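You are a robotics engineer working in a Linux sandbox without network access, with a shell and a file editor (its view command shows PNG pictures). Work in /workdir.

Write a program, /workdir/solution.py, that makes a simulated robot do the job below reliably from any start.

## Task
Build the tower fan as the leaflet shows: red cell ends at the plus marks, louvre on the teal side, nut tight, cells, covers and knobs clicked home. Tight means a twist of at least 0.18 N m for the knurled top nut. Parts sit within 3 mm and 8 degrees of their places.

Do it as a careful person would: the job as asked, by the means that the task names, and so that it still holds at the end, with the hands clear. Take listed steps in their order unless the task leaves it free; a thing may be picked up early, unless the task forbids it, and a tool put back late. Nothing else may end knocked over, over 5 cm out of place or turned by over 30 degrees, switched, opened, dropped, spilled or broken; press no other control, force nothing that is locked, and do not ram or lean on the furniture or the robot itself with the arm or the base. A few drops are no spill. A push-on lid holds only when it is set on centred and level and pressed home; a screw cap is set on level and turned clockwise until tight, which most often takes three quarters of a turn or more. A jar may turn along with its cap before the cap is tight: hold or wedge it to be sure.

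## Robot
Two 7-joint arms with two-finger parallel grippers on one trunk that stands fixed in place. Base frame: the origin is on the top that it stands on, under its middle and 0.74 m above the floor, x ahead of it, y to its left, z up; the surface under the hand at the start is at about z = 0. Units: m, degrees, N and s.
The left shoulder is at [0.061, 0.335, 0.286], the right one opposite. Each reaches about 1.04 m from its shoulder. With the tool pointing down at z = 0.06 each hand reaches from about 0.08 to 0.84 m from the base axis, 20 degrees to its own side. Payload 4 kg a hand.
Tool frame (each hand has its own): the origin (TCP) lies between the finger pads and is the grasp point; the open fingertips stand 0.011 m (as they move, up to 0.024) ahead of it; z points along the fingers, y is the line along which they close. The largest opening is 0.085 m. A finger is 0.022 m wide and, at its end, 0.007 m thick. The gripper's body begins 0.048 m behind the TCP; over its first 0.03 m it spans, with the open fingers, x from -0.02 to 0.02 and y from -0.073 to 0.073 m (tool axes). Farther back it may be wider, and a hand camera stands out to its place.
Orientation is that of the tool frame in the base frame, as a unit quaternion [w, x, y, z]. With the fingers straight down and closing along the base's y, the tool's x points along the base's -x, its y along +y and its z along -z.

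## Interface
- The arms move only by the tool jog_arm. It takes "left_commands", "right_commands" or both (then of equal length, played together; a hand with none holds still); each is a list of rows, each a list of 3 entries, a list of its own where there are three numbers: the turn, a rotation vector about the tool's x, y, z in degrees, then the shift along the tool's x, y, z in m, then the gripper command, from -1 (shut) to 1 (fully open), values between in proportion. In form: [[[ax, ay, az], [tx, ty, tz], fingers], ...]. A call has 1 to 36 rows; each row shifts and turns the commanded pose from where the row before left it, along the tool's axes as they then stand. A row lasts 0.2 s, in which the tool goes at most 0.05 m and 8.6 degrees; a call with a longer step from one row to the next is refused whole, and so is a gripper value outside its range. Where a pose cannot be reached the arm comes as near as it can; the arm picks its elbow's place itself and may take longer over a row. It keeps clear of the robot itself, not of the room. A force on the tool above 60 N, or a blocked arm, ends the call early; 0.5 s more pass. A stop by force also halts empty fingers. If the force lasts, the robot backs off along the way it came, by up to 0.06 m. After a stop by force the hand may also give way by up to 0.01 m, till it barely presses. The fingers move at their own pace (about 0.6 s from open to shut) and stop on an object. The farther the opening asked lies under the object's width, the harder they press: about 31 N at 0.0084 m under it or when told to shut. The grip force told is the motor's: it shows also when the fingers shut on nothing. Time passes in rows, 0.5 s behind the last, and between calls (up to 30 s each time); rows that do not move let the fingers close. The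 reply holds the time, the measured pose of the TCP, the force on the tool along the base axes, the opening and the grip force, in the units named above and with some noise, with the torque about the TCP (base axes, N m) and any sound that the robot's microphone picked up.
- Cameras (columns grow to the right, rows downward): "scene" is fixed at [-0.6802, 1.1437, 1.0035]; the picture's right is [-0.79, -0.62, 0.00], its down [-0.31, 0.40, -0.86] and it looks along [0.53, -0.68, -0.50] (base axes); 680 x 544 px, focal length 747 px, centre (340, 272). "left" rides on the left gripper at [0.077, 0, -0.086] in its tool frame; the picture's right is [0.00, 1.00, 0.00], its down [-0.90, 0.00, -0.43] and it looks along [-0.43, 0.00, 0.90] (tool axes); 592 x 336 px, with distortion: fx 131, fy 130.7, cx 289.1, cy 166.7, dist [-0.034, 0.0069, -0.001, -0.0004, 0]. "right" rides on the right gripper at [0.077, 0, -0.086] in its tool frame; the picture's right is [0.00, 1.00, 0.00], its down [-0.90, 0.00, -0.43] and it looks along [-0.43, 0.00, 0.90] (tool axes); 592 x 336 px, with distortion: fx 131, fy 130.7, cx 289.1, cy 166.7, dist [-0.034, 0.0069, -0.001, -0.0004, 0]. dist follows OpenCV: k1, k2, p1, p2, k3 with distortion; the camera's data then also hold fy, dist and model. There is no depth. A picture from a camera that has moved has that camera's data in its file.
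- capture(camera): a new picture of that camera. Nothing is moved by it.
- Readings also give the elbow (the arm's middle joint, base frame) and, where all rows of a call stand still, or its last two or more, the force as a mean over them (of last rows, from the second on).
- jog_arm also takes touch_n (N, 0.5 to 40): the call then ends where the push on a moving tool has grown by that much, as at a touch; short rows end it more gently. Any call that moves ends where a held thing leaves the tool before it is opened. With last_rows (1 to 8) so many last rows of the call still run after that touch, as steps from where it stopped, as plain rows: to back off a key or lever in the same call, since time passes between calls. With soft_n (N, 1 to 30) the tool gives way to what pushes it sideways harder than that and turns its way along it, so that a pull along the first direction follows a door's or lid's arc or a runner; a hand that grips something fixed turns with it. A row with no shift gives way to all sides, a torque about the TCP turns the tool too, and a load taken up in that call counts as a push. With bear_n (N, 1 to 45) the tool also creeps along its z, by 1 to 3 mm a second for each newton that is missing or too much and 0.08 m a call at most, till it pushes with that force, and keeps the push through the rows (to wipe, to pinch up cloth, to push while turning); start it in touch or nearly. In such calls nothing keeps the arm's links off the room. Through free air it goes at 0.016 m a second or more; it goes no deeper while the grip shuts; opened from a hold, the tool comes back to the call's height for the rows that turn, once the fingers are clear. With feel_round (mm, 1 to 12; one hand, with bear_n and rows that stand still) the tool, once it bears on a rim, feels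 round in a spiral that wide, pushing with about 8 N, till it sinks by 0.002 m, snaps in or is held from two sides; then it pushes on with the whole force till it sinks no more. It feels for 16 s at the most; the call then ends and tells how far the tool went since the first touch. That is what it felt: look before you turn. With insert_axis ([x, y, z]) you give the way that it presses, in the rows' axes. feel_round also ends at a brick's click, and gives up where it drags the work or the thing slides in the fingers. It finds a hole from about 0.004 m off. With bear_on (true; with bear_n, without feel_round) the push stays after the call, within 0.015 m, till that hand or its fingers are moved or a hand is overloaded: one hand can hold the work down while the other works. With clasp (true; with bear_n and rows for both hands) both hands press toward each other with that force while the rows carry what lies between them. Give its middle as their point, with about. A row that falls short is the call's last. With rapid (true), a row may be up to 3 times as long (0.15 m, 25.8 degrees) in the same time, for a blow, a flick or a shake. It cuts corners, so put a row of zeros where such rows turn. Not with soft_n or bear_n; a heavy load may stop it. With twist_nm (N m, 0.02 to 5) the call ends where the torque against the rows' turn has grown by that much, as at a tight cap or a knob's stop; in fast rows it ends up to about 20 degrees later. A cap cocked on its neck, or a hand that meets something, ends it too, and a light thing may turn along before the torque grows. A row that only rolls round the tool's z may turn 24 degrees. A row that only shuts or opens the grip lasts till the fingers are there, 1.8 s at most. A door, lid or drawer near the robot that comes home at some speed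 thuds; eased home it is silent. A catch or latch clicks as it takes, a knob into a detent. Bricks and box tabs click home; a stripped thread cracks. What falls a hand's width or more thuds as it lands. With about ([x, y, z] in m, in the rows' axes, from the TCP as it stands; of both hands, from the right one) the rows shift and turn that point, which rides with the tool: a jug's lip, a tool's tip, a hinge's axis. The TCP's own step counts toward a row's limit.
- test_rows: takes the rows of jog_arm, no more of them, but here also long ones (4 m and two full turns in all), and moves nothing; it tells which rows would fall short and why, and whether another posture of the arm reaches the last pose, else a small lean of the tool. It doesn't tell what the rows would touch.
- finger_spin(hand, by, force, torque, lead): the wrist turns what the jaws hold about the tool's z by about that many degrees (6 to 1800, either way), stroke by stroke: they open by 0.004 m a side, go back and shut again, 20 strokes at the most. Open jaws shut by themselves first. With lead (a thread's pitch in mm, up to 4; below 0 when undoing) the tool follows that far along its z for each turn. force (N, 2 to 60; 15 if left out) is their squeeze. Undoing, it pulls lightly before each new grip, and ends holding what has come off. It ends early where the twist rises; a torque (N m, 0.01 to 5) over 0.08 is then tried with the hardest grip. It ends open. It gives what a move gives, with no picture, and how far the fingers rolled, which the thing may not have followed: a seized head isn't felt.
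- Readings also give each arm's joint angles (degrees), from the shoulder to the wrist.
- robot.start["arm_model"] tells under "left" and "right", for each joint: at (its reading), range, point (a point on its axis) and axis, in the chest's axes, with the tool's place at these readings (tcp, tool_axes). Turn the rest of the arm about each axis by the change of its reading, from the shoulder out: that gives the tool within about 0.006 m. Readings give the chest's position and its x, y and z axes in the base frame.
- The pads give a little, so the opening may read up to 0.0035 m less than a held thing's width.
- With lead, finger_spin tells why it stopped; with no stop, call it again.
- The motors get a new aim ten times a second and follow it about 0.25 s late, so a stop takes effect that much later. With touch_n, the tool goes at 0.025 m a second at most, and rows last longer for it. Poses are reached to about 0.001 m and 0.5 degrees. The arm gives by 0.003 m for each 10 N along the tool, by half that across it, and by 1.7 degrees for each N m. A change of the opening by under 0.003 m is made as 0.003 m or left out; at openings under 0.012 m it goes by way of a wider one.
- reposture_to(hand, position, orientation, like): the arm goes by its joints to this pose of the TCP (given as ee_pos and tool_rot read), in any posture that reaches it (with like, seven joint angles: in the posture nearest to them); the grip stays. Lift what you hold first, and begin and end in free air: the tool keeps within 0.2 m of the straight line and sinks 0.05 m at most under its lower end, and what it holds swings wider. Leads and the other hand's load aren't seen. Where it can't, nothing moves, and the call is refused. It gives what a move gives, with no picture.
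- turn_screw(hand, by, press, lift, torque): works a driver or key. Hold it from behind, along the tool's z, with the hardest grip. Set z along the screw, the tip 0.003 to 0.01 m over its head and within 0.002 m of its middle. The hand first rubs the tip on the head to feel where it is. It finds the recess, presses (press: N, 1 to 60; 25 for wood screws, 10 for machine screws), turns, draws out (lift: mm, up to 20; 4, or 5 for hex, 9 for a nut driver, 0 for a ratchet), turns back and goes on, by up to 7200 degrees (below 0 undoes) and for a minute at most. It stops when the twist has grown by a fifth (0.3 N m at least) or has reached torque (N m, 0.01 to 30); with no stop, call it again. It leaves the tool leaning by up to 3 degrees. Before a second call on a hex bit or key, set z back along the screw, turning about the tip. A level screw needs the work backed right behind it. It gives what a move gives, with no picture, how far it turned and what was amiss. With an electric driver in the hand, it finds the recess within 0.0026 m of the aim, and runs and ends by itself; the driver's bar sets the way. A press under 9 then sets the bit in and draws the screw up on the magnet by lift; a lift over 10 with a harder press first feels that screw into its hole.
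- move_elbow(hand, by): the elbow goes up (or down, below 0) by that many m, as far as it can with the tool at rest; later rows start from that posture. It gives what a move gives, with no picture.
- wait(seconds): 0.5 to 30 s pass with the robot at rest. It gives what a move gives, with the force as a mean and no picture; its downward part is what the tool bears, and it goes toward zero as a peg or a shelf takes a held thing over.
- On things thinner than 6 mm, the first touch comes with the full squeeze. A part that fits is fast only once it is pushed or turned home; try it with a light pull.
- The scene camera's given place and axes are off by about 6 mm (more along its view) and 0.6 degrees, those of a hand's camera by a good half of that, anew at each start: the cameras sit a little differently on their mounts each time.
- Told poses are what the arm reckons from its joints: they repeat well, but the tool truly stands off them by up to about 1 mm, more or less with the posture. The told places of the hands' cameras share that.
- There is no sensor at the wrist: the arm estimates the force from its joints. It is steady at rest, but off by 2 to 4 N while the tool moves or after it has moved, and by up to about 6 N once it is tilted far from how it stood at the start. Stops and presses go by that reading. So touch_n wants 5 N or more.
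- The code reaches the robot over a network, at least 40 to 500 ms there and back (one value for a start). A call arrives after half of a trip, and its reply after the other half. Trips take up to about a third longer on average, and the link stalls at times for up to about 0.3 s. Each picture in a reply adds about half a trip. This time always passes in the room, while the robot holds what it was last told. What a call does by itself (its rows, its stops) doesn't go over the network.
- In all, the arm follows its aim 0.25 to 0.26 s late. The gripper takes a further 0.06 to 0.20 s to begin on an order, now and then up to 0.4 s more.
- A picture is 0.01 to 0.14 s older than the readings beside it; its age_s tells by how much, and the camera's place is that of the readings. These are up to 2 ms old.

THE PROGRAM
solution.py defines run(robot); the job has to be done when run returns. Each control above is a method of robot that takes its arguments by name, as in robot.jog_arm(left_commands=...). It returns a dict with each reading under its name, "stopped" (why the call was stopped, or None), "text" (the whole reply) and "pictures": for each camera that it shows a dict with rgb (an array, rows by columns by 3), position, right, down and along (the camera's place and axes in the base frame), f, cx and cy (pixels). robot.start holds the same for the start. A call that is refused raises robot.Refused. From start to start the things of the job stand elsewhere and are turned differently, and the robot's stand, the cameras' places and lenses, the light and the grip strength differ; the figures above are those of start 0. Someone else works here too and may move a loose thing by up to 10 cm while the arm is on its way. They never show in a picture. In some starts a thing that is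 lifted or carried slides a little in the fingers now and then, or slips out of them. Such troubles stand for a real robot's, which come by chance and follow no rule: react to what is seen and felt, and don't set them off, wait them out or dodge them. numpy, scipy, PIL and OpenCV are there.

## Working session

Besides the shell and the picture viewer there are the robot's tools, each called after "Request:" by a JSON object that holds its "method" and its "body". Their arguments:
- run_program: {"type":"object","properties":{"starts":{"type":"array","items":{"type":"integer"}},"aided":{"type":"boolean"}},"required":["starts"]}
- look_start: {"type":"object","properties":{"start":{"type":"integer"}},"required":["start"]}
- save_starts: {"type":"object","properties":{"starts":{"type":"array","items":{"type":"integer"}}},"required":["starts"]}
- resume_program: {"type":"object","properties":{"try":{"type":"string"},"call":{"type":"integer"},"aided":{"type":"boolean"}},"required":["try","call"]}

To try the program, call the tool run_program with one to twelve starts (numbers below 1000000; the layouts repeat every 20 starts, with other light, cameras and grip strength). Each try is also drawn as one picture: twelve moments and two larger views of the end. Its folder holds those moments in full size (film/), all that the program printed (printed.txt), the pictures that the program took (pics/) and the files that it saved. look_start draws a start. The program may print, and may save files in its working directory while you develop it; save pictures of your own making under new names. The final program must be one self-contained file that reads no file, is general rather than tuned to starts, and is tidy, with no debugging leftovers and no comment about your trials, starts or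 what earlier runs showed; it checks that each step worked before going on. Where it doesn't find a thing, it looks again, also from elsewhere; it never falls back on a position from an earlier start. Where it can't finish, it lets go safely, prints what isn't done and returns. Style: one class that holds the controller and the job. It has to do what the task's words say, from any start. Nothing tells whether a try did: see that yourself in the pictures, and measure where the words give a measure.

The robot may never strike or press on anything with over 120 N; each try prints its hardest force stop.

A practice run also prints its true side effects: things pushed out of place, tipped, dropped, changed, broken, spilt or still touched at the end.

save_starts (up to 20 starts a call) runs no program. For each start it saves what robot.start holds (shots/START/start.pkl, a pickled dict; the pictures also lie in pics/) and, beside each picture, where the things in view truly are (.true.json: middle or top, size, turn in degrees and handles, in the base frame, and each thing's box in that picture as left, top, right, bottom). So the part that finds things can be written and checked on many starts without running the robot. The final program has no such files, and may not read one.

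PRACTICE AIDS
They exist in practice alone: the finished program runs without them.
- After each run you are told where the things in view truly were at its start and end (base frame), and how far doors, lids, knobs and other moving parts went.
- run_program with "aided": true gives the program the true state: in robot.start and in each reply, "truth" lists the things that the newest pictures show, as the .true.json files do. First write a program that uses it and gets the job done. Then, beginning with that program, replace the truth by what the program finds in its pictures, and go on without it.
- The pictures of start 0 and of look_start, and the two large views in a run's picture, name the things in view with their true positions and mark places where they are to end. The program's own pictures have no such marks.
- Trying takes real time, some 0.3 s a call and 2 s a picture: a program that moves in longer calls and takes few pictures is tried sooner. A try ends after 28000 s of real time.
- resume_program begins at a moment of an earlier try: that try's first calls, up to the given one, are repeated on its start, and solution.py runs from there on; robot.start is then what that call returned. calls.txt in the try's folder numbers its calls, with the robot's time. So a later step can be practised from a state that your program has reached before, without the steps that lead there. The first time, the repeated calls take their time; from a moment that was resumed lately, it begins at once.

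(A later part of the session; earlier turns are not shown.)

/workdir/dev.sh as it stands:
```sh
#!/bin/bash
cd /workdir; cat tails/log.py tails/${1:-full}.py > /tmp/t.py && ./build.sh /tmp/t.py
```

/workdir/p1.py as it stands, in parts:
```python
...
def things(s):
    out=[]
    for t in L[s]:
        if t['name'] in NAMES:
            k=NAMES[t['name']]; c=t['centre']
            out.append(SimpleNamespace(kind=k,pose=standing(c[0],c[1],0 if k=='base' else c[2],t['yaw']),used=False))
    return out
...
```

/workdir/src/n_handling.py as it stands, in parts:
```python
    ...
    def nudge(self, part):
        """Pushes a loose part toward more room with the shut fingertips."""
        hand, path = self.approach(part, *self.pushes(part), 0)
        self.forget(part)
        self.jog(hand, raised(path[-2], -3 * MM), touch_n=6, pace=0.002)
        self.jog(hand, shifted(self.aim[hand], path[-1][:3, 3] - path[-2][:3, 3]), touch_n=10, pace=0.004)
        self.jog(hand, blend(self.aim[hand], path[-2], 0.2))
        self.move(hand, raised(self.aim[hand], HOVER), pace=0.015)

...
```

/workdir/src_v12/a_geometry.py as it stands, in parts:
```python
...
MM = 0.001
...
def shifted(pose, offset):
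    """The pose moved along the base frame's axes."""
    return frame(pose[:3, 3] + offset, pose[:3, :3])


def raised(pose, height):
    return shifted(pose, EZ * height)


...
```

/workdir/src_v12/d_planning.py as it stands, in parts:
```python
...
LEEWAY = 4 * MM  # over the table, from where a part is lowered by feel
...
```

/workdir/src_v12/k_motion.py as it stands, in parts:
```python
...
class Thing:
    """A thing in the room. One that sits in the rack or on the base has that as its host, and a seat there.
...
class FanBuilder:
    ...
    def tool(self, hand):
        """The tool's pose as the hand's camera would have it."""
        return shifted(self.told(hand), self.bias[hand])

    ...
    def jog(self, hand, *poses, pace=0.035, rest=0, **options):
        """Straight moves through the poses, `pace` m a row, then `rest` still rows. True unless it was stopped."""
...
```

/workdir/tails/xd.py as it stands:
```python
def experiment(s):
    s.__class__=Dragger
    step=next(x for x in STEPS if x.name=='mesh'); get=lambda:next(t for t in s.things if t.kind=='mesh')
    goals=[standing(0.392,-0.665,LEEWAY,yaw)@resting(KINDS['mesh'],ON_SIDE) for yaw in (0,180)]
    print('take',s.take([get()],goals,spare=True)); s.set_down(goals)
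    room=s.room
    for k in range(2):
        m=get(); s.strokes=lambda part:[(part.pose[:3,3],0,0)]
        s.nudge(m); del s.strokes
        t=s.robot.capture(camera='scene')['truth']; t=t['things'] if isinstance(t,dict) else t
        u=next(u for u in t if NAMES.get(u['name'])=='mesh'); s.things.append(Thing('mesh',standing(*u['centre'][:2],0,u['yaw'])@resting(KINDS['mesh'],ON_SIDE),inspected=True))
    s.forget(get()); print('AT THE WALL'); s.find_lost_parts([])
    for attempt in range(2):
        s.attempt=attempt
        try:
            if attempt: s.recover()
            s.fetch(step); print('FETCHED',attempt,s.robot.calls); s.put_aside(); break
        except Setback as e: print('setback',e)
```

```bash
cd /workdir && python - <<'E'
p='tails/xd.py'; s=open(p).read()
s=s.replace("    room=s.room\n","    s.things.append(Thing('mesh',raised(goals[0],-LEEWAY),inspected=True))\n")
open(p,'w').write(s)
E
(sed -n '1,6p' tails/drag.py; cat tails/xd.py tails/res.py) > tails/xd2.py; ./dev.sh xd2
```

```text
(no output)
```

Request:
{"method": "resume_program", "body": {"try": "051_start268", "call": 171, "aided": true}}

```text
start 268: the program ran to its end; ended at 574 s after 95 calls; force stops 0; side effects: none; picture: runs/056_start268/film.png
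truly, at the start (base frame, m): tower base middle [0.394, -0.263, 0.076], turned -162.0 degrees; ring motor middle [0.381, -0.069, 0.009], turned 136.0 degrees; impeller drum middle [0.374, 0.095, 0.016], turned 161.0 degrees; grooved side middle [0.342, -0.398, 0.065], turned 84.0 degrees; grooved side middle [0.337, -0.448, 0.065], turned -96.0 degrees; slatted louvre middle [0.306, -0.526, 0.065], turned -96.0 degrees; intake mesh middle [0.354, -0.531, 0.065], turned -96.0 degrees; knurled top nut middle [0.167, -0.496, 0.01], turned -175.0 degrees; tower cell middle [0.252, -0.142, 0.009], turned 94.0 degrees; cell cover middle [0.116, 0.182, 0.011], turned 131.0 degrees; fluted knob middle [0.252, -0.596, 0.007], turned 152.0 degrees; tower cell middle [0.306, -0.109, 0.009], turned -107.0 degrees; cell cover middle [0.395, 0.232, 0.011], turned -2.0 degrees; fluted knob middle [0.213, -0.7, 0.007], turned 106.0 degrees; carton of louvres middle [0.593, -0.525, 0.085], turned -89.0 degrees; tower fan leaflet middle [0.589, -0.19, 0.133], turned -88.0 degrees
truly, at the end (base frame, m): tower base middle [0.389, -0.239, 0.076], turned -162.0 degrees; ring motor middle [0.381, -0.069, 0.009], turned 136.0 degrees; impeller drum middle [0.158, -0.052, 0.016], turned 166.0 degrees; impeller drum middle [0.374, 0.095, 0.016], turned 161.0 degrees; impeller drum middle [0.111, 0.105, 0.016], turned 80.0 degrees; grooved side middle [0.342, -0.398, 0.065], turned 84.0 degrees; grooved side middle [0.337, -0.448, 0.065], turned -96.0 degrees; slatted louvre middle [0.307, -0.526, 0.065], turned -96.0 degrees; intake mesh middle [0.226, 0.268, 0.002], turned 78.0 degrees; knurled top nut middle [0.167, -0.496, 0.01], turned -175.0 degrees; tower cell middle [0.252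, -0.142, 0.009], turned 94.0 degrees; cell cover middle [0.116, 0.182, 0.011], turned 131.0 degrees; fluted knob middle [0.252, -0.596, 0.007], turned 152.0 degrees; tower cell middle [0.306, -0.109, 0.009], turned -107.0 degrees; cell cover middle [0.395, 0.232, 0.011], turned -2.0 degrees; fluted knob middle [0.213, -0.7, 0.007], turned 106.0 degrees
```

```bash
cd /workdir; for d in runs/056*; do echo $d; cut -c1-170 $d/log.txt | grep -v "^  hold\|^  rack\|^  tower\|^  things\|jog_arm {} "; done
```

```text
runs/056_start268
  aim 5 mesh [0.95] [] moved [1.2, 0.6, 0.0] err [0.9, 0.1, -0.5] yaw -0.1 tilt 90.0/90
  grasp right pitch -24 / -66 [424.0, -619.0, 2.0] w 55.0 71.0 cost 2.5
take True
  # 15 jog_arm {'touch_n': 7} [391.4, -669.2, 22.9] z 2.2 F [0.4, 1.2, 0.1] Tz 0.41 w 0.0548 |  TOUCH
  set down mesh [392.0, -665.0, 2.0] err [-31.0, -46.0, -0.5] yaw -6.0 tilt 90.0/90
  before [([0.423, -0.619, 0.002], -84.0, 90)] top 3.0 attempt 0
  aim 22 mesh [0.95] [] moved [0.1, -0.6, -0.0] err [0.1, -0.6, -0.5] yaw -0.5 tilt 90.0/90
  # 24 jog_arm {'touch_n': 6} [350.5, -659.2, 25.6] z None F [0.2, 1.3, 2.7] Tz 0.16 w 0.0 | 
  # 25 jog_arm {'touch_n': 10} [358.1, -659.8, 25.6] z None F [2.8, 1.1, 2.1] Tz -0.1 w 0.0 |  TOUCH
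  NUDGE 27 mesh [392.0, -665.0, 2.0] [392.0, -666.0, 1.0]
  after [([0.395, -0.665, 0.002], 0.0, 90)]
  before [([0.392, -0.665, 0.002], 0.0, 90)] top 3.0 attempt 0
  aim 32 mesh [0.94] [] moved [-0.1, -0.3, -0.0] err [-0.1, -0.3, -0.5] yaw -0.4 tilt 90.0/90
  # 34 jog_arm {'touch_n': 6} [353.6, -659.6, 25.4] z None F [0.1, 2.5, 4.4] Tz 0.27 w 0.0 | 
  # 35 jog_arm {'touch_n': 10} [368.2, -659.1, 25.8] z None F [0.8, 1.6, 2.6] Tz 0.11 w 0.0 |  TOUCH
  NUDGE 37 mesh [395.0, -665.0, 2.0] [395.0, -665.0, 1.0]
  after [([0.404, -0.665, 0.002], 0.0, 90)]
AT THE WALL
  INSPECT 70 mesh [404.0, -665.0, 10.0] sup 1.09 ([404.0, -665.0, 2.0], 'err [0.5, -0.4, -0.5] yaw -0.4 tilt 90.0/90')
  aim 75 mesh [0.94] [] moved [-0.5, 2.0, 0.0] err [0.0, 1.7, -0.5] yaw -0.4 tilt 89.9/90
  grasp right pitch -34 / 56 [404.0, -663.0, 2.0] w 55.0 71.0 cost 4.3
FETCHED 0 80
  # 87 jog_arm {'touch_n': 7} [277.2, 256.6, 22.8] z 1.9 F [0.2, -1.4, -1.1] Tz 0.04 w 0.0548 |  TOUCH
  set down mesh [225.0, 270.0, 2.0] err [-179.0, 935.0, -0.5] yaw -12.2 tilt 90.0/90
END 94 574.4
```

```bash
cd /workdir && python - <<'E'
p='src/n_handling.py'; s=open(p).read()
s=s.replace('''        self.jog(hand, raised(path[-2], -3 * MM), touch_n=6, pace=0.002)
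        self.jog(hand, shifted(self.aim''','''        self.jog(hand, raised(path[-2], -3 * MM), touch_n=6, pace=0.002, rest=1)
        self.jog(hand, raised(self.tool(hand), MM), rest=1)
        self.jog(hand, shifted(self.aim''')
open(p,'w').write(s)
E
grep -n "def nudge" -A12 src/n_handling.py; ./dev.sh xd2
```

```text
134:    def nudge(self, part):
135-        """Pushes a loose part toward more room with the shut fingertips."""
136-        hand, path = self.approach(part, *self.pushes(part), 0)
137-        self.forget(part)
138-        self.jog(hand, raised(path[-2], -3 * MM), touch_n=6, pace=0.002, rest=1)
139-        self.jog(hand, raised(self.tool(hand), MM), rest=1)
140-        self.jog(hand, shifted(self.aim[hand], path[-1][:3, 3] - path[-2][:3, 3]), touch_n=10, pace=0.004)
141-        self.jog(hand, blend(self.aim[hand], path[-2], 0.2))
142-        self.move(hand, raised(self.aim[hand], HOVER), pace=0.015)
143-
144-    def move_base(self):
145-        """Carries the base to the nearest place that gives the hands room round it. False if that cannot be done."""
146-        if not self.plan(self.base, [raised(self.base.pose, LEEWAY)], KINDS["base"].grips):
```

Request:
{"method": "resume_program", "body": {"try": "051_start268", "call": 171, "aided": true}}

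```text
start 268: the program ran to its end; ended at 1420 s after 472 calls; force stops 0; side effects: none; picture: runs/057_start268/film.png
truly, at the start (base frame, m): tower base middle [0.394, -0.263, 0.076], turned -162.0 degrees; ring motor middle [0.381, -0.069, 0.009], turned 136.0 degrees; impeller drum middle [0.374, 0.095, 0.016], turned 161.0 degrees; grooved side middle [0.342, -0.398, 0.065], turned 84.0 degrees; grooved side middle [0.337, -0.448, 0.065], turned -96.0 degrees; slatted louvre middle [0.306, -0.526, 0.065], turned -96.0 degrees; intake mesh middle [0.354, -0.531, 0.065], turned -96.0 degrees; knurled top nut middle [0.167, -0.496, 0.01], turned -175.0 degrees; tower cell middle [0.252, -0.142, 0.009], turned 94.0 degrees; cell cover middle [0.116, 0.182, 0.011], turned 131.0 degrees; fluted knob middle [0.252, -0.596, 0.007], turned 152.0 degrees; tower cell middle [0.306, -0.109, 0.009], turned -107.0 degrees; cell cover middle [0.395, 0.232, 0.011], turned -2.0 degrees; fluted knob middle [0.213, -0.7, 0.007], turned 106.0 degrees; carton of louvres middle [0.593, -0.525, 0.085], turned -89.0 degrees; tower fan leaflet middle [0.589, -0.19, 0.133], turned -88.0 degrees
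truly, at the end (base frame, m): tower base middle [0.389, -0.239, 0.076], turned -162.0 degrees; ring motor middle [0.381, -0.069, 0.009], turned 136.0 degrees; top plate middle [0.117, -0.18, 0.011], turned -91.0 degrees; impeller drum middle [0.158, -0.052, 0.016], turned 166.0 degrees; impeller drum middle [0.374, 0.095, 0.016], turned 161.0 degrees; impeller drum middle [0.111, 0.105, 0.016], turned 80.0 degrees; grooved side middle [0.342, -0.398, 0.065], turned 84.0 degrees; grooved side middle [0.337, -0.448, 0.065], turned -96.0 degrees; slatted louvre middle [0.307, -0.526, 0.065], turned -96.0 degrees; intake mesh middle [0.434, -0.655, 0.002], turned 1.0 degrees; knurled top nut middle [0.167, -0.496, 0.01], turned -175.0 degrees; tower cell middle [0.252, -0.142, 0.009], turned 94.0 degrees; cell cover middle [0.116, 0.182, 0.011], turned 131.0 degrees; fluted knob middle [0.252, -0.596, 0.007], turned 152.0 degrees; tower cell middle [0.306, -0.109, 0.009], turned -107.0 degrees; cell cover middle [0.395, 0.232, 0.011], turned -2.0 degrees
```

```bash
cd /workdir; for d in runs/057*; do echo $d; cut -c1-170 $d/log.txt | grep -v "^  hold\|^  rack\|^  tower\|^  things"; done
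```

```text
runs/057_start268
  aim 5 mesh [0.94] [] moved [1.4, 0.6, 0.0] err [1.1, 0.1, -0.5] yaw -0.1 tilt 90.1/90
  grasp right pitch -24 / -66 [424.0, -619.0, 2.0] w 55.0 71.0 cost 2.5
take True
  # 15 jog_arm {'touch_n': 7} [391.8, -668.9, 22.9] z 2.4 F [0.5, 1.9, 0.9] Tz 0.33 w 0.0548 |  TOUCH
  set down mesh [392.0, -665.0, 2.0] err [-31.0, -46.0, -0.5] yaw -6.0 tilt 90.0/90
  before [([0.423, -0.619, 0.002], -84.0, 90)] top 3.0 attempt 0
  # 19 jog_arm {} [391.8, -668.8, 85.6] z None F [0.1, 0.3, 0.0] Tz 0.04 w 0.0 | 
  # 20 jog_arm {} [350.1, -665.0, 141.2] z None F [0.6, 0.7, -0.8] Tz 0.21 w 0.0 | 
  # 21 jog_arm {} [349.7, -658.4, 71.7] z None F [0.5, 1.2, 0.4] Tz 0.17 w 0.0 | 
  aim 22 mesh [0.94] [] moved [0.3, -2.3, -0.0] err [-0.7, -0.3, -0.5] yaw -0.2 tilt 90.0/90
  # 23 jog_arm {} [351.4, -662.1, 72.8] z None F [1.6, 0.8, 0.0] Tz 0.13 w 0.0 | 
  # 24 jog_arm {'touch_n': 6} [351.3, -661.4, 25.4] z None F [0.3, 1.2, 3.3] Tz 0.19 w 0.0 | 
  # 25 jog_arm {} [351.8, -660.5, 25.4] z None F [0.6, 0.6, 0.2] Tz 0.14 w 0.0 | 
  # 26 jog_arm {'touch_n': 10} [401.4, -661.7, 25.7] z None F [0.0, 1.3, -0.3] Tz 0.06 w 0.0 | 
  # 27 jog_arm {} [390.8, -661.6, 25.7] z None F [1.3, 1.1, 0.0] Tz 0.13 w 0.0 | 
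  # 28 jog_arm {} [390.7, -661.3, 71.4] z None F [-0.4, -0.1, 0.6] Tz -0.06 w 0.0 | 
  NUDGE 28 mesh [392.0, -665.0, 2.0] [392.0, -667.0, 1.0]
  after [([0.436, -0.667, 0.002], 0.0, 90)]
  before [([0.393, -0.667, 0.002], 0.0, 90)] top 3.0 attempt 0
  # 31 jog_arm {} [381.2, -667.2, 140.3] z None F [0.7, 1.7, 0.1] Tz -0.11 w 0.0 | 
  # 32 jog_arm {} [393.3, -666.1, 72.1] z None F [1.6, 2.4, 1.0] Tz 0.1 w 0.0 | 
  aim 33 mesh [0.84] [] moved [1.2, -0.4, 0.1] err [1.2, -0.4, -0.4] yaw -0.3 tilt 90.0/90
  # 34 jog_arm {} [395.3, -667.2, 73.4] z None F [0.3, 2.0, 1.0] Tz -0.01 w 0.0 | 
  # 35 jog_arm {'touch_n': 6} [395.9, -666.7, 26.1] z None F [1.7, 2.0, 0.6] Tz 0.2 w 0.0 | 
  # 36 jog_arm {} [396.7, -667.1, 28.3] z None F [1.8, 2.4, 0.5] Tz 0.01 w 0.0 | 
  # 37 jog_arm {'touch_n': 10} [445.9, -666.7, 29.2] z None F [-1.6, 2.5, 4.6] Tz 0.05 w 0.0 | 
  # 38 jog_arm {} [438.2, -666.5, 29.4] z None F [2.9, 0.9, 4.0] Tz 0.02 w 0.0 | 
  # 39 jog_arm {} [435.9, -666.8, 73.5] z None F [1.5, 1.5, 0.2] Tz -0.03 w 0.0 | 
  NUDGE 39 mesh [436.0, -667.0, 2.0] [437.0, -667.0, 2.0]
  after [([0.437, -0.667, 0.002], 0.0, 90)]
AT THE WALL
  INSPECT 69 mesh [437.0, -667.0, 10.0] sup 1.17 ([437.0, -668.0, 2.0], 'err [0.3, -0.6, -0.5] yaw -0.4 tilt 90.0/90')
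  BRING_OUT 69 [([437.0, -668.0, 2.0], 90)]
  before [([0.437, -0.667, 0.002], 0.0, 90)] top 3.0 attempt 0
  # 70 jog_arm {} [399.4, -668.0, 340.1] z None F [-0.3, 0.0, -0.6] Tz 0.18 w 0.0 | 
  # 71 jog_arm {} [438.9, -744.6, 140.5] z None F [1.8, 2.4, 1.5] Tz 0.15 w 0.0 | 
  # 72 jog_arm {} [450.7, -739.7, 73.2] z None F [1.0, 1.8, 1.9] Tz 0.18 w 0.0 | 
  aim 73 mesh [0.9] [] moved [0.7, 1.5, -0.0] err [1.0, 0.8, -0.5] yaw -0.4 tilt 90.0/90
  # 74 jog_arm {} [450.0, -738.5, 73.2] z None F [2.2, 1.2, 0.8] Tz 0.27 w 0.0 | 
  # 75 jog_arm {'touch_n': 6} [450.3, -737.9, 26.2] z None F [1.0, 1.9, 1.0] Tz 0.39 w 0.0 | 
  # 76 jog_arm {} [450.3, -737.9, 28.3] z None F [0.7, 2.3, 0.1] Tz 0.16 w 0.0 | 
  # 77 jog_arm {'touch_n': 10} [431.5, -692.4, 29.3] z None F [1.2, 0.9, 3.8] Tz 0.0 w 0.0 | 
  # 78 jog_arm {} [434.7, -699.4, 29.2] z None F [0.3, 3.7, 4.5] Tz 0.11 w 0.0 | 
  # 79 jog_arm {} [434.8, -701.9, 73.5] z None F [-0.1, 2.3, -0.6] Tz -0.15 w 0.0 | 
  NUDGE 79 mesh [437.0, -668.0, 2.0] [438.0, -666.0, 1.0]
  after [([0.437, -0.666, 0.002], 0.0, 90)]
  INSPECT 109 mesh [438.0, -666.0, 10.0] sup 1.11 ([437.0, -666.0, 2.0], 'err [-0.4, -0.5, -0.5] yaw -0.3 tilt 90.0/90')
  BRING_OUT 109 [([437.0, -666.0, 2.0], 90)]
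  before [([0.437, -0.666, 0.002], 0.0, 90)] top 3.0 attempt 0
  # 110 jog_arm {} [400.0, -666.5, 340.5] z None F [0.9, 1.7, 0.7] Tz 0.1 w 0.0 | 
  # 111 jog_arm {} [442.5, -744.2, 140.2] z None F [0.7, 1.9, 1.0] Tz 0.14 w 0.0 | 
  # 112 jog_arm {} [452.9, -738.5, 73.2] z None F [0.7, 2.2, 1.4] Tz 0.06 w 0.0 | 
  aim 113 mesh [0.9] [] moved [0.2, 1.7, -0.0] err [-0.2, 1.2, -0.5] yaw -0.3 tilt 90.0/90
  # 114 jog_arm {} [453.9, -736.1, 73.3] z None F [1.5, 2.6, 0.7] Tz 0.09 w 0.0 | 
  # 115 jog_arm {'touch_n': 6} [453.5, -737.2, 26.2] z None F [0.1, 1.2, 1.2] Tz 0.19 w 0.0 | 
  # 116 jog_arm {} [454.5, -737.2, 28.5] z None F [1.8, 2.0, 1.1] Tz 0.11 w 0.0 | 
  # 117 jog_arm {'touch_n': 10} [432.4, -693.6, 29.3] z None F [0.6, 0.1, 3.3] Tz -0.09 w 0.0 | 
  # 118 jog_arm {} [436.6, -700.1, 29.0] z None F [0.7, 2.3, 4.0] Tz 0.01 w 0.0 | 
  # 119 jog_arm {} [436.7, -701.6, 74.1] z None F [0.7, 3.0, 0.7] Tz -0.22 w 0.0 | 
  NUDGE 119 mesh [437.0, -666.0, 2.0] [437.0, -665.0, 1.0]
  after [([0.436, -0.665, 0.002], 0.0, 90)]
  INSPECT 148 mesh [437.0, -665.0, 10.0] sup 0.64 ([420.0, -665.0, 28.0], 'err [-16.3, 0.2, 25.6] yaw -0.8 tilt 89.8/90')
  BRING_OUT 148 [([420.0, -665.0, 28.0], 90)]
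  before [([0.436, -0.665, 0.002], 0.0, 90)] top 54.1 attempt 0
  # 149 jog_arm {} [398.4, -666.2, 340.0] z None F [1.4, 1.0, 1.3] Tz 0.11 w 0.0 | 
  # 150 jog_arm {} [381.7, -734.7, 150.3] z None F [1.5, 4.1, 0.7] Tz -0.25 w 0.0 | 
  # 151 jog_arm {} [404.1, -735.3, 90.0] z None F [1.5, 3.4, 0.6] Tz -0.13 w 0.0 | 
  aim 152 mesh [0.44] [] moved [0.8, -1.3, 0.0] err [-15.5, -1.1, 25.7] yaw -0.8 tilt 89.7/90
  # 153 jog_arm {} [404.8, -736.9, 90.4] z None F [1.0, 2.9, 1.1] Tz -0.11 w 0.0 | 
  # 154 jog_arm {'touch_n': 6} [404.0, -737.3, 43.1] z None F [0.0, 3.7, 2.0] Tz 0.03 w 0.0 | 
  # 155 jog_arm {} [402.7, -737.4, 44.1] z None F [1.1, 3.9, 0.7] Tz -0.17 w 0.0 | 
  # 156 jog_arm {'touch_n': 10} [405.6, -688.6, 44.9] z None F [1.3, 2.4, 0.2] Tz -0.14 w 0.0 | 
  # 157 jog_arm {} [404.9, -698.2, 44.8] z None F [0.4, 2.4, 1.2] Tz -0.19 w 0.0 | 
  # 158 jog_arm {} [405.5, -698.7, 89.9] z None F [1.1, 2.8, 1.2] Tz -0.24 w 0.0 | 
  NUDGE 158 mesh [420.0, -665.0, 28.0] [420.0, -666.0, 28.0]
  after [([0.436, -0.665, 0.002], 0.0, 90)]
  INSPECT 188 mesh [420.0, -666.0, 10.0] sup 0.99 ([436.0, -665.0, 2.0], 'err [0.3, -0.4, -0.5] yaw -0.3 tilt 90.0/90')
  BRING_OUT 188 [([436.0, -665.0, 2.0], 90)]
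  before [([0.436, -0.665, 0.002], 0.0, 90)] top 3.0 attempt 0
  # 189 jog_arm {} [399.5, -657.7, 340.6] z None F [0.7, 0.5, 1.4] Tz 0.02 w 0.0 | 
  # 190 jog_arm {} [448.5, -741.0, 140.2] z None F [0.5, 1.4, 0.5] Tz 0.05 w 0.0 | 
  # 191 jog_arm {} [460.9, -736.7, 73.2] z None F [0.5, 1.8, 1.2] Tz 0.09 w 0.0 | 
  aim 192 mesh [0.9] [] moved [0.1, 1.2, -0.0] err [0.5, 0.8, -0.5] yaw -0.3 tilt 90.0/90
  # 193 jog_arm {} [460.6, -735.9, 73.8] z None F [1.6, 1.3, 2.2] Tz 0.16 w 0.0 | 
  # 194 jog_arm {'touch_n': 6} [460.8, -735.7, 26.1] z None F [0.4, 1.7, 2.5] Tz 0.36 w 0.0 | 
  # 195 jog_arm {} [460.7, -735.8, 28.2] z None F [0.8, 1.8, 1.5] Tz 0.14 w 0.0 | 
  # 196 jog_arm {'touch_n': 10} [444.2, -689.8, 28.8] z None F [2.1, 1.3, 3.7] Tz 0.11 w 0.0 | 
  # 197 jog_arm {} [447.5, -696.7, 29.0] z None F [-0.8, 4.6, 5.6] Tz 0.18 w 0.0 | 
  # 198 jog_arm {} [447.5, -698.7, 72.9] z None F [0.8, 2.7, 0.8] Tz 0.21 w 0.0 | 
  NUDGE 198 mesh [436.0, -665.0, 2.0] [436.0, -664.0, 1.0]
  after [([0.435, -0.661, 0.002], 0.0, 90)]
  INSPECT 226 mesh [436.0, -664.0, 10.0] sup 1.11 ([435.0, -661.0, 2.0], 'err [-0.3, -0.2, -0.5] yaw 0.1 tilt 90.0/90')
setback no grip suits the mesh
  RECOVER 226
  INSPECT 309 mesh [435.0, -662.0, 10.0] sup 1.15 ([435.0, -661.0, 2.0], 'err [-0.5, -0.2, -0.5] yaw 0.1 tilt 90.0/90')
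  BRING_OUT 309 [([435.0, -661.0, 2.0], 90)]
  before [([0.435, -0.661, 0.002], 0.0, 90)] top 3.0 attempt 1
  # 310 jog_arm {} [399.2, -675.9, 340.5] z None F [0.0, -0.4, 1.3] Tz 0.14 w 0.0 | 
  # 311 jog_arm {} [441.2, -736.2, 141.3] z None F [-0.1, 2.2, 1.1] Tz 0.19 w 0.0 | 
  # 312 jog_arm {} [453.3, -732.5, 73.2] z None F [0.4, 1.7, 0.4] Tz 0.14 w 0.0 | 
  aim 313 mesh [0.89] [] moved [0.9, 1.1, -0.0] err [0.4, 1.0, -0.5] yaw 0.1 tilt 89.9/90
  # 314 jog_arm {} [454.6, -731.8, 73.3] z None F [0.7, 1.4, 2.1] Tz 0.11 w 0.0 | 
  # 315 jog_arm {'touch_n': 6} [454.8, -732.2, 26.4] z None F [0.5, 1.3, 2.2] Tz 0.21 w 0.0 | 
  # 316 jog_arm {} [455.2, -732.3, 28.9] z None F [0.6, 0.4, 1.7] Tz 0.09 w 0.0 | 
  # 317 jog_arm {'touch_n': 10} [442.5, -684.5, 29.3] z None F [0.4, 0.7, 0.5] Tz 0.08 w 0.0 | 
  # 318 jog_arm {} [444.4, -694.1, 29.1] z None F [0.4, 1.6, 1.7] Tz -0.04 w 0.0 | 
  # 319 jog_arm {} [444.4, -694.5, 73.7] z None F [1.3, 1.2, 0.5] Tz -0.01 w 0.0 | 
  NUDGE 319 mesh [435.0, -661.0, 2.0] [435.0, -660.0, 1.0]
  after [([0.435, -0.66, 0.002], 0.0, 90)]
  INSPECT 348 mesh [435.0, -660.0, 10.0] sup 1.17 ([435.0, -660.0, 2.0], 'err [-0.4, -0.4, -0.5] yaw 0.1 tilt 90.0/90')
  BRING_OUT 348 [([435.0, -660.0, 2.0], 90)]
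  before [([0.435, -0.66, 0.002], 0.0, 90)] top 3.0 attempt 1
  # 349 jog_arm {} [398.8, -659.3, 339.7] z None F [0.2, -0.2, 0.5] Tz 0.07 w 0.0 | 
  # 350 jog_arm {} [432.9, -733.8, 139.9] z None F [0.5, 1.5, 1.2] Tz 0.04 w 0.0 | 
  # 351 jog_arm {} [445.3, -732.1, 73.5] z None F [0.4, 1.0, 1.6] Tz 0.13 w 0.0 | 
  aim 352 mesh [0.87] [] moved [0.8, 1.1, 0.0] err [0.5, 0.7, -0.5] yaw 0.2 tilt 89.9/90
  # 353 jog_arm {} [445.6, -731.3, 73.4] z None F [0.7, 1.2, 1.6] Tz 0.12 w 0.0 | 
  # 354 jog_arm {'touch_n': 6} [446.1, -731.2, 26.2] z None F [0.7, 1.7, 1.3] Tz 0.15 w 0.0 | 
  # 355 jog_arm {} [446.0, -731.1, 28.1] z None F [1.3, 0.1, 0.8] Tz 0.06 w 0.0 | 
  # 356 jog_arm {'touch_n': 10} [438.4, -682.5, 29.1] z None F [0.6, -0.4, 2.9] Tz -0.05 w 0.0 | 
  # 357 jog_arm {} [439.7, -690.4, 29.1] z None F [1.1, 3.3, 5.2] Tz 0.04 w 0.0 | 
  # 358 jog_arm {} [439.9, -692.4, 73.7] z None F [-0.1, 0.9, 0.5] Tz -0.15 w 0.0 | 
  NUDGE 358 mesh [435.0, -660.0, 2.0] [435.0, -659.0, 2.0]
  after [([0.434, -0.658, 0.002], 0.0, 90)]
  INSPECT 388 mesh [435.0, -659.0, 10.0] sup 1.09 ([434.0, -658.0, 2.0], 'err [0.2, -0.1, -0.5] yaw 0.2 tilt 90.0/90')
  BRING_OUT 388 [([434.0, -658.0, 2.0], 90)]
  before [([0.434, -0.658, 0.002], 0.0, 90)] top 3.0 attempt 1
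  # 389 jog_arm {} [399.4, -658.8, 340.3] z None F [0.7, 0.8, 0.7] Tz 0.0 w 0.0 | 
  # 390 jog_arm {} [432.3, -732.4, 141.0] z None F [0.7, 1.2, 1.9] Tz 0.19 w 0.0 | 
  # 391 jog_arm {} [444.5, -730.5, 73.6] z None F [1.1, 1.9, 0.8] Tz -0.1 w 0.0 | 
  aim 392 mesh [0.87] [] moved [1.0, 0.8, 0.0] err [1.2, 0.7, -0.5] yaw 0.3 tilt 89.9/90
  # 393 jog_arm {} [446.4, -729.1, 72.8] z None F [-0.6, 1.2, -0.4] Tz -0.09 w 0.0 | 
  # 394 jog_arm {'touch_n': 6} [446.3, -729.3, 26.1] z None F [1.0, 0.6, 2.3] Tz 0.21 w 0.0 | 
  # 395 jog_arm {} [447.1, -729.5, 28.4] z None F [1.1, 0.9, 1.6] Tz 0.04 w 0.0 | 
  # 396 jog_arm {'touch_n': 10} [438.8, -680.8, 29.2] z None F [0.2, -0.6, 2.8] Tz 0.04 w 0.0 | 
  # 397 jog_arm {} [440.1, -688.4, 29.0] z None F [-0.8, 3.2, 4.9] Tz 0.01 w 0.0 | 
  # 398 jog_arm {} [440.6, -689.6, 73.5] z None F [0.5, 0.7, 0.7] Tz -0.14 w 0.0 | 
  NUDGE 398 mesh [434.0, -658.0, 2.0] [435.0, -657.0, 2.0]
  after [([0.434, -0.655, 0.002], 1.0, 90)]
  INSPECT 428 mesh [435.0, -657.0, 10.0] sup 1.10 ([434.0, -656.0, 2.0], 'err [-0.3, -0.7, -0.5] yaw -0.6 tilt 90.0/90')
  BRING_OUT 428 [([434.0, -656.0, 2.0], 90)]
  before [([0.434, -0.655, 0.002], 1.0, 90)] top 3.0 attempt 1
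  # 429 jog_arm {} [400.0, -656.8, 341.2] z None F [0.2, -0.2, 1.1] Tz 0.01 w 0.0 | 
  # 430 jog_arm {} [425.7, -727.0, 140.7] z None F [0.4, -0.8, 2.0] Tz 0.27 w 0.0 | 
  # 431 jog_arm {} [438.2, -726.2, 73.4] z None F [0.7, 0.4, 0.4] Tz 0.08 w 0.0 | 
  aim 432 mesh [0.83] [] moved [0.8, 1.0, -0.0] err [0.5, 0.3, -0.5] yaw -0.7 tilt 89.9/90
  # 433 jog_arm {} [439.0, -726.9, 73.3] z None F [0.1, 1.0, -0.2] Tz 0.04 w 0.0 | 
  # 434 jog_arm {'touch_n': 6} [438.1, -727.0, 26.7] z None F [0.8, 0.0, 1.6] Tz 0.13 w 0.0 | 
  # 435 jog_arm {} [438.3, -727.2, 28.9] z None F [0.5, -0.1, -0.2] Tz 0.06 w 0.0 | 
  # 436 jog_arm {'touch_n': 10} [435.4, -678.5, 29.4] z None F [2.1, 0.3, 0.8] Tz 0.14 w 0.0 | 
  # 437 jog_arm {} [435.7, -687.5, 29.2] z None F [1.7, 2.1, 3.1] Tz -0.04 w 0.0 | 
  # 438 jog_arm {} [436.3, -687.6, 74.1] z None F [-0.1, 1.4, 0.8] Tz -0.24 w 0.0 | 
  NUDGE 438 mesh [434.0, -656.0, 2.0] [435.0, -655.0, 1.0]
  after [([0.434, -0.655, 0.002], 1.0, 90)]
  INSPECT 468 mesh [435.0, -655.0, 10.0] sup 1.17 ([434.0, -655.0, 2.0], 'err [-0.0, -0.4, -0.5] yaw -0.6 tilt 90.0/90')
setback no grip suits the mesh
END 471 1419.6
```

```bash
cd /workdir && ls && diff -r src src_v12 | head -200
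```

```text
__pycache__
build.sh
c1.py
c2.py
c3.py
c4.py
c5.py
cal15L.npy
cand.py
capmap.py
chk.sh
d1.py
dd.py
dev.py
dev.sh
e1.py
f1.py
f2.py
f3.py
final_033.py
final_v10.py
final_v11.py
final_v12.py
fl.py
h1.py
h2.py
h3.py
h4.py
h5.py
h6.py
h7.py
h8.py
h9.py
hb.py
hb2.py
ins.py
k1.py
k2.py
lay.py
lg.sh
lib0.py
lint.py
lv.py
mkres.py
mont.py
n1.py
off.py
p1.py
p2.py
pics
picviews.py
pl.py
q1.py
q2.py
q3.py
q4.py
q5.py
q6.py
q7.py
reg.py
rep.sh
repocount.py
runs
s1.py
s2.py
s3.py
s4.py
s5.py
s6.py
s7.py
s8.py
seg.sh
sheet.py
shots
solution.py
sq.py
src
src_v1
src_v10
src_v11
src_v12
src_v2
src_v3
src_v4
src_v5
src_v6
src_v7
src_v8
src_v9
st.py
start0
sub.py
t1.py
t2.py
t3.py
t4.py
t5.py
t6.py
t7.py
t8.py
t9.py
tails
tr.py
v
v1.py
ver.py
vf.py
vp.py
w1.py
w2.py
w3.py
w4.py
w5.py
x1.py
x2.py
x3.py
x4.py
x5.py
x6.py
x7.py
x8.py
y1.py
y2.py
y3.py
y4.py
y5.py
y6.py
y7.py
y8.py
y9.py
diff -r src/m_plan.py src_v12/m_plan.py
75,101d74
< 
<     def strokes(self, part):
<         """Lines along which to push a loose part, with their costs. They lead to room, never to the table's edge."""
<         middle, points = part.pose[:3, 3], beads_in(posed(part.pose, KINDS[part.kind].solids))[:, :3]
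<         around, radii = self.fixtures(surely=True) + self.others(part), np.zeros(len(points))
<         asides = (0, 0.35, -0.35, 0.7, -0.7) if part.kind in dict(RACKED) else (0,)
<         for heading in self.rng.uniform(0, 20) + np.arange(0, 360, 20):
<             along, across = spin(EZ, heading).T[:2]
<             ahead = points + np.outer((0, 0.3, 0.6, 1), NUDGE * along)[:, None]
<             room, edge = clearance(around, ahead[1:], radii, NUDGE), clearance(OFF_THE_TABLE, ahead, radii, 0.1)
<             cost = 20 * np.linalg.norm((middle + NUDGE * along)[:2] - OPEN_MIDDLE) - 300 * room.mean()
<             for aside in asides if edge[-1] >= edge[0] else ():
<                 yield middle + aside * ((points - middle) @ across).max() * across, heading, cost + 2 * abs(aside)
< 
<     def pushes(self, part):
<         """Ways for the shut fingers to come down behind a part and push it, with their costs."""
<         body, fingers, paths, costs = posed(part.pose, KINDS[part.kind].solids), hand_beads(0), [], []
<         for through, heading, cost in self.strokes(part):
<             along = spin(EZ, heading)[:, 0]
<             behind = through - np.outer(np.arange(100) * MM, along)
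<             start = behind[distance(body[0], behind) > 13 * MM][0]
<             start[2] = max(start[2] - 6 * MM, 1.5 * MM)
<             for at, lean in zip(*touches(start, heading + np.arange(0, 360, 90), LEANS[:9])):
<                 if clearance(body, placed_beads(np.array(way_down(at)), fingers), fingers[:, 3]).min() > 2 * MM:
<                     paths.append(way_down(at) + [shifted(at, NUDGE * along)])
<                     costs.append(cost + lean)
<         return paths, costs
diff -r src/n_handling.py src_v12/n_handling.py
136c136,150
<         hand, path = self.approach(part, *self.pushes(part), 0)
---
>         body, fingers = posed(part.pose, KINDS[part.kind].solids), hand_beads(0)
>         beads, around = beads_in(body), self.fixtures() + self.others(part)
>         paths, costs = [], []
>         for heading in self.rng.uniform(0, 20) + np.arange(0, 360, 20):
>             along = spin(EZ, heading)[:, 0]
>             ahead = beads[:, :3] + np.outer((0.3, 0.6, 1), NUDGE * along)[:, None]
>             room = clearance(around, ahead, np.zeros(len(beads)), NUDGE).mean()
>             behind = part.pose[:3, 3] - np.outer(np.arange(100) * MM, along)
>             start = behind[distance(body[0], behind) > 15 * MM][0]
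>             start[2] = max(start[2] - 6 * MM, 1.5 * MM)
>             for at, cost in zip(*touches(start, heading + np.array([90, 270]), LEANS[:7])):
>                 if clearance(body, placed_beads(np.array(way_down(at)), fingers), fingers[:, 3]).min() > 2 * MM:
>                     paths.append(way_down(at) + [shifted(at, NUDGE * along)])
>                     costs.append(cost - 100 * room + 10 * np.linalg.norm((start + NUDGE * along)[:2] - OPEN_MIDDLE))
>         hand, path = self.approach(part, paths, costs, 0)
138,139c152
<         self.jog(hand, raised(path[-2], -3 * MM), touch_n=6, pace=0.002, rest=1)
<         self.jog(hand, raised(self.tool(hand), MM), rest=1)
---
>         self.jog(hand, raised(path[-2], -3 * MM), touch_n=6, pace=0.002)
```

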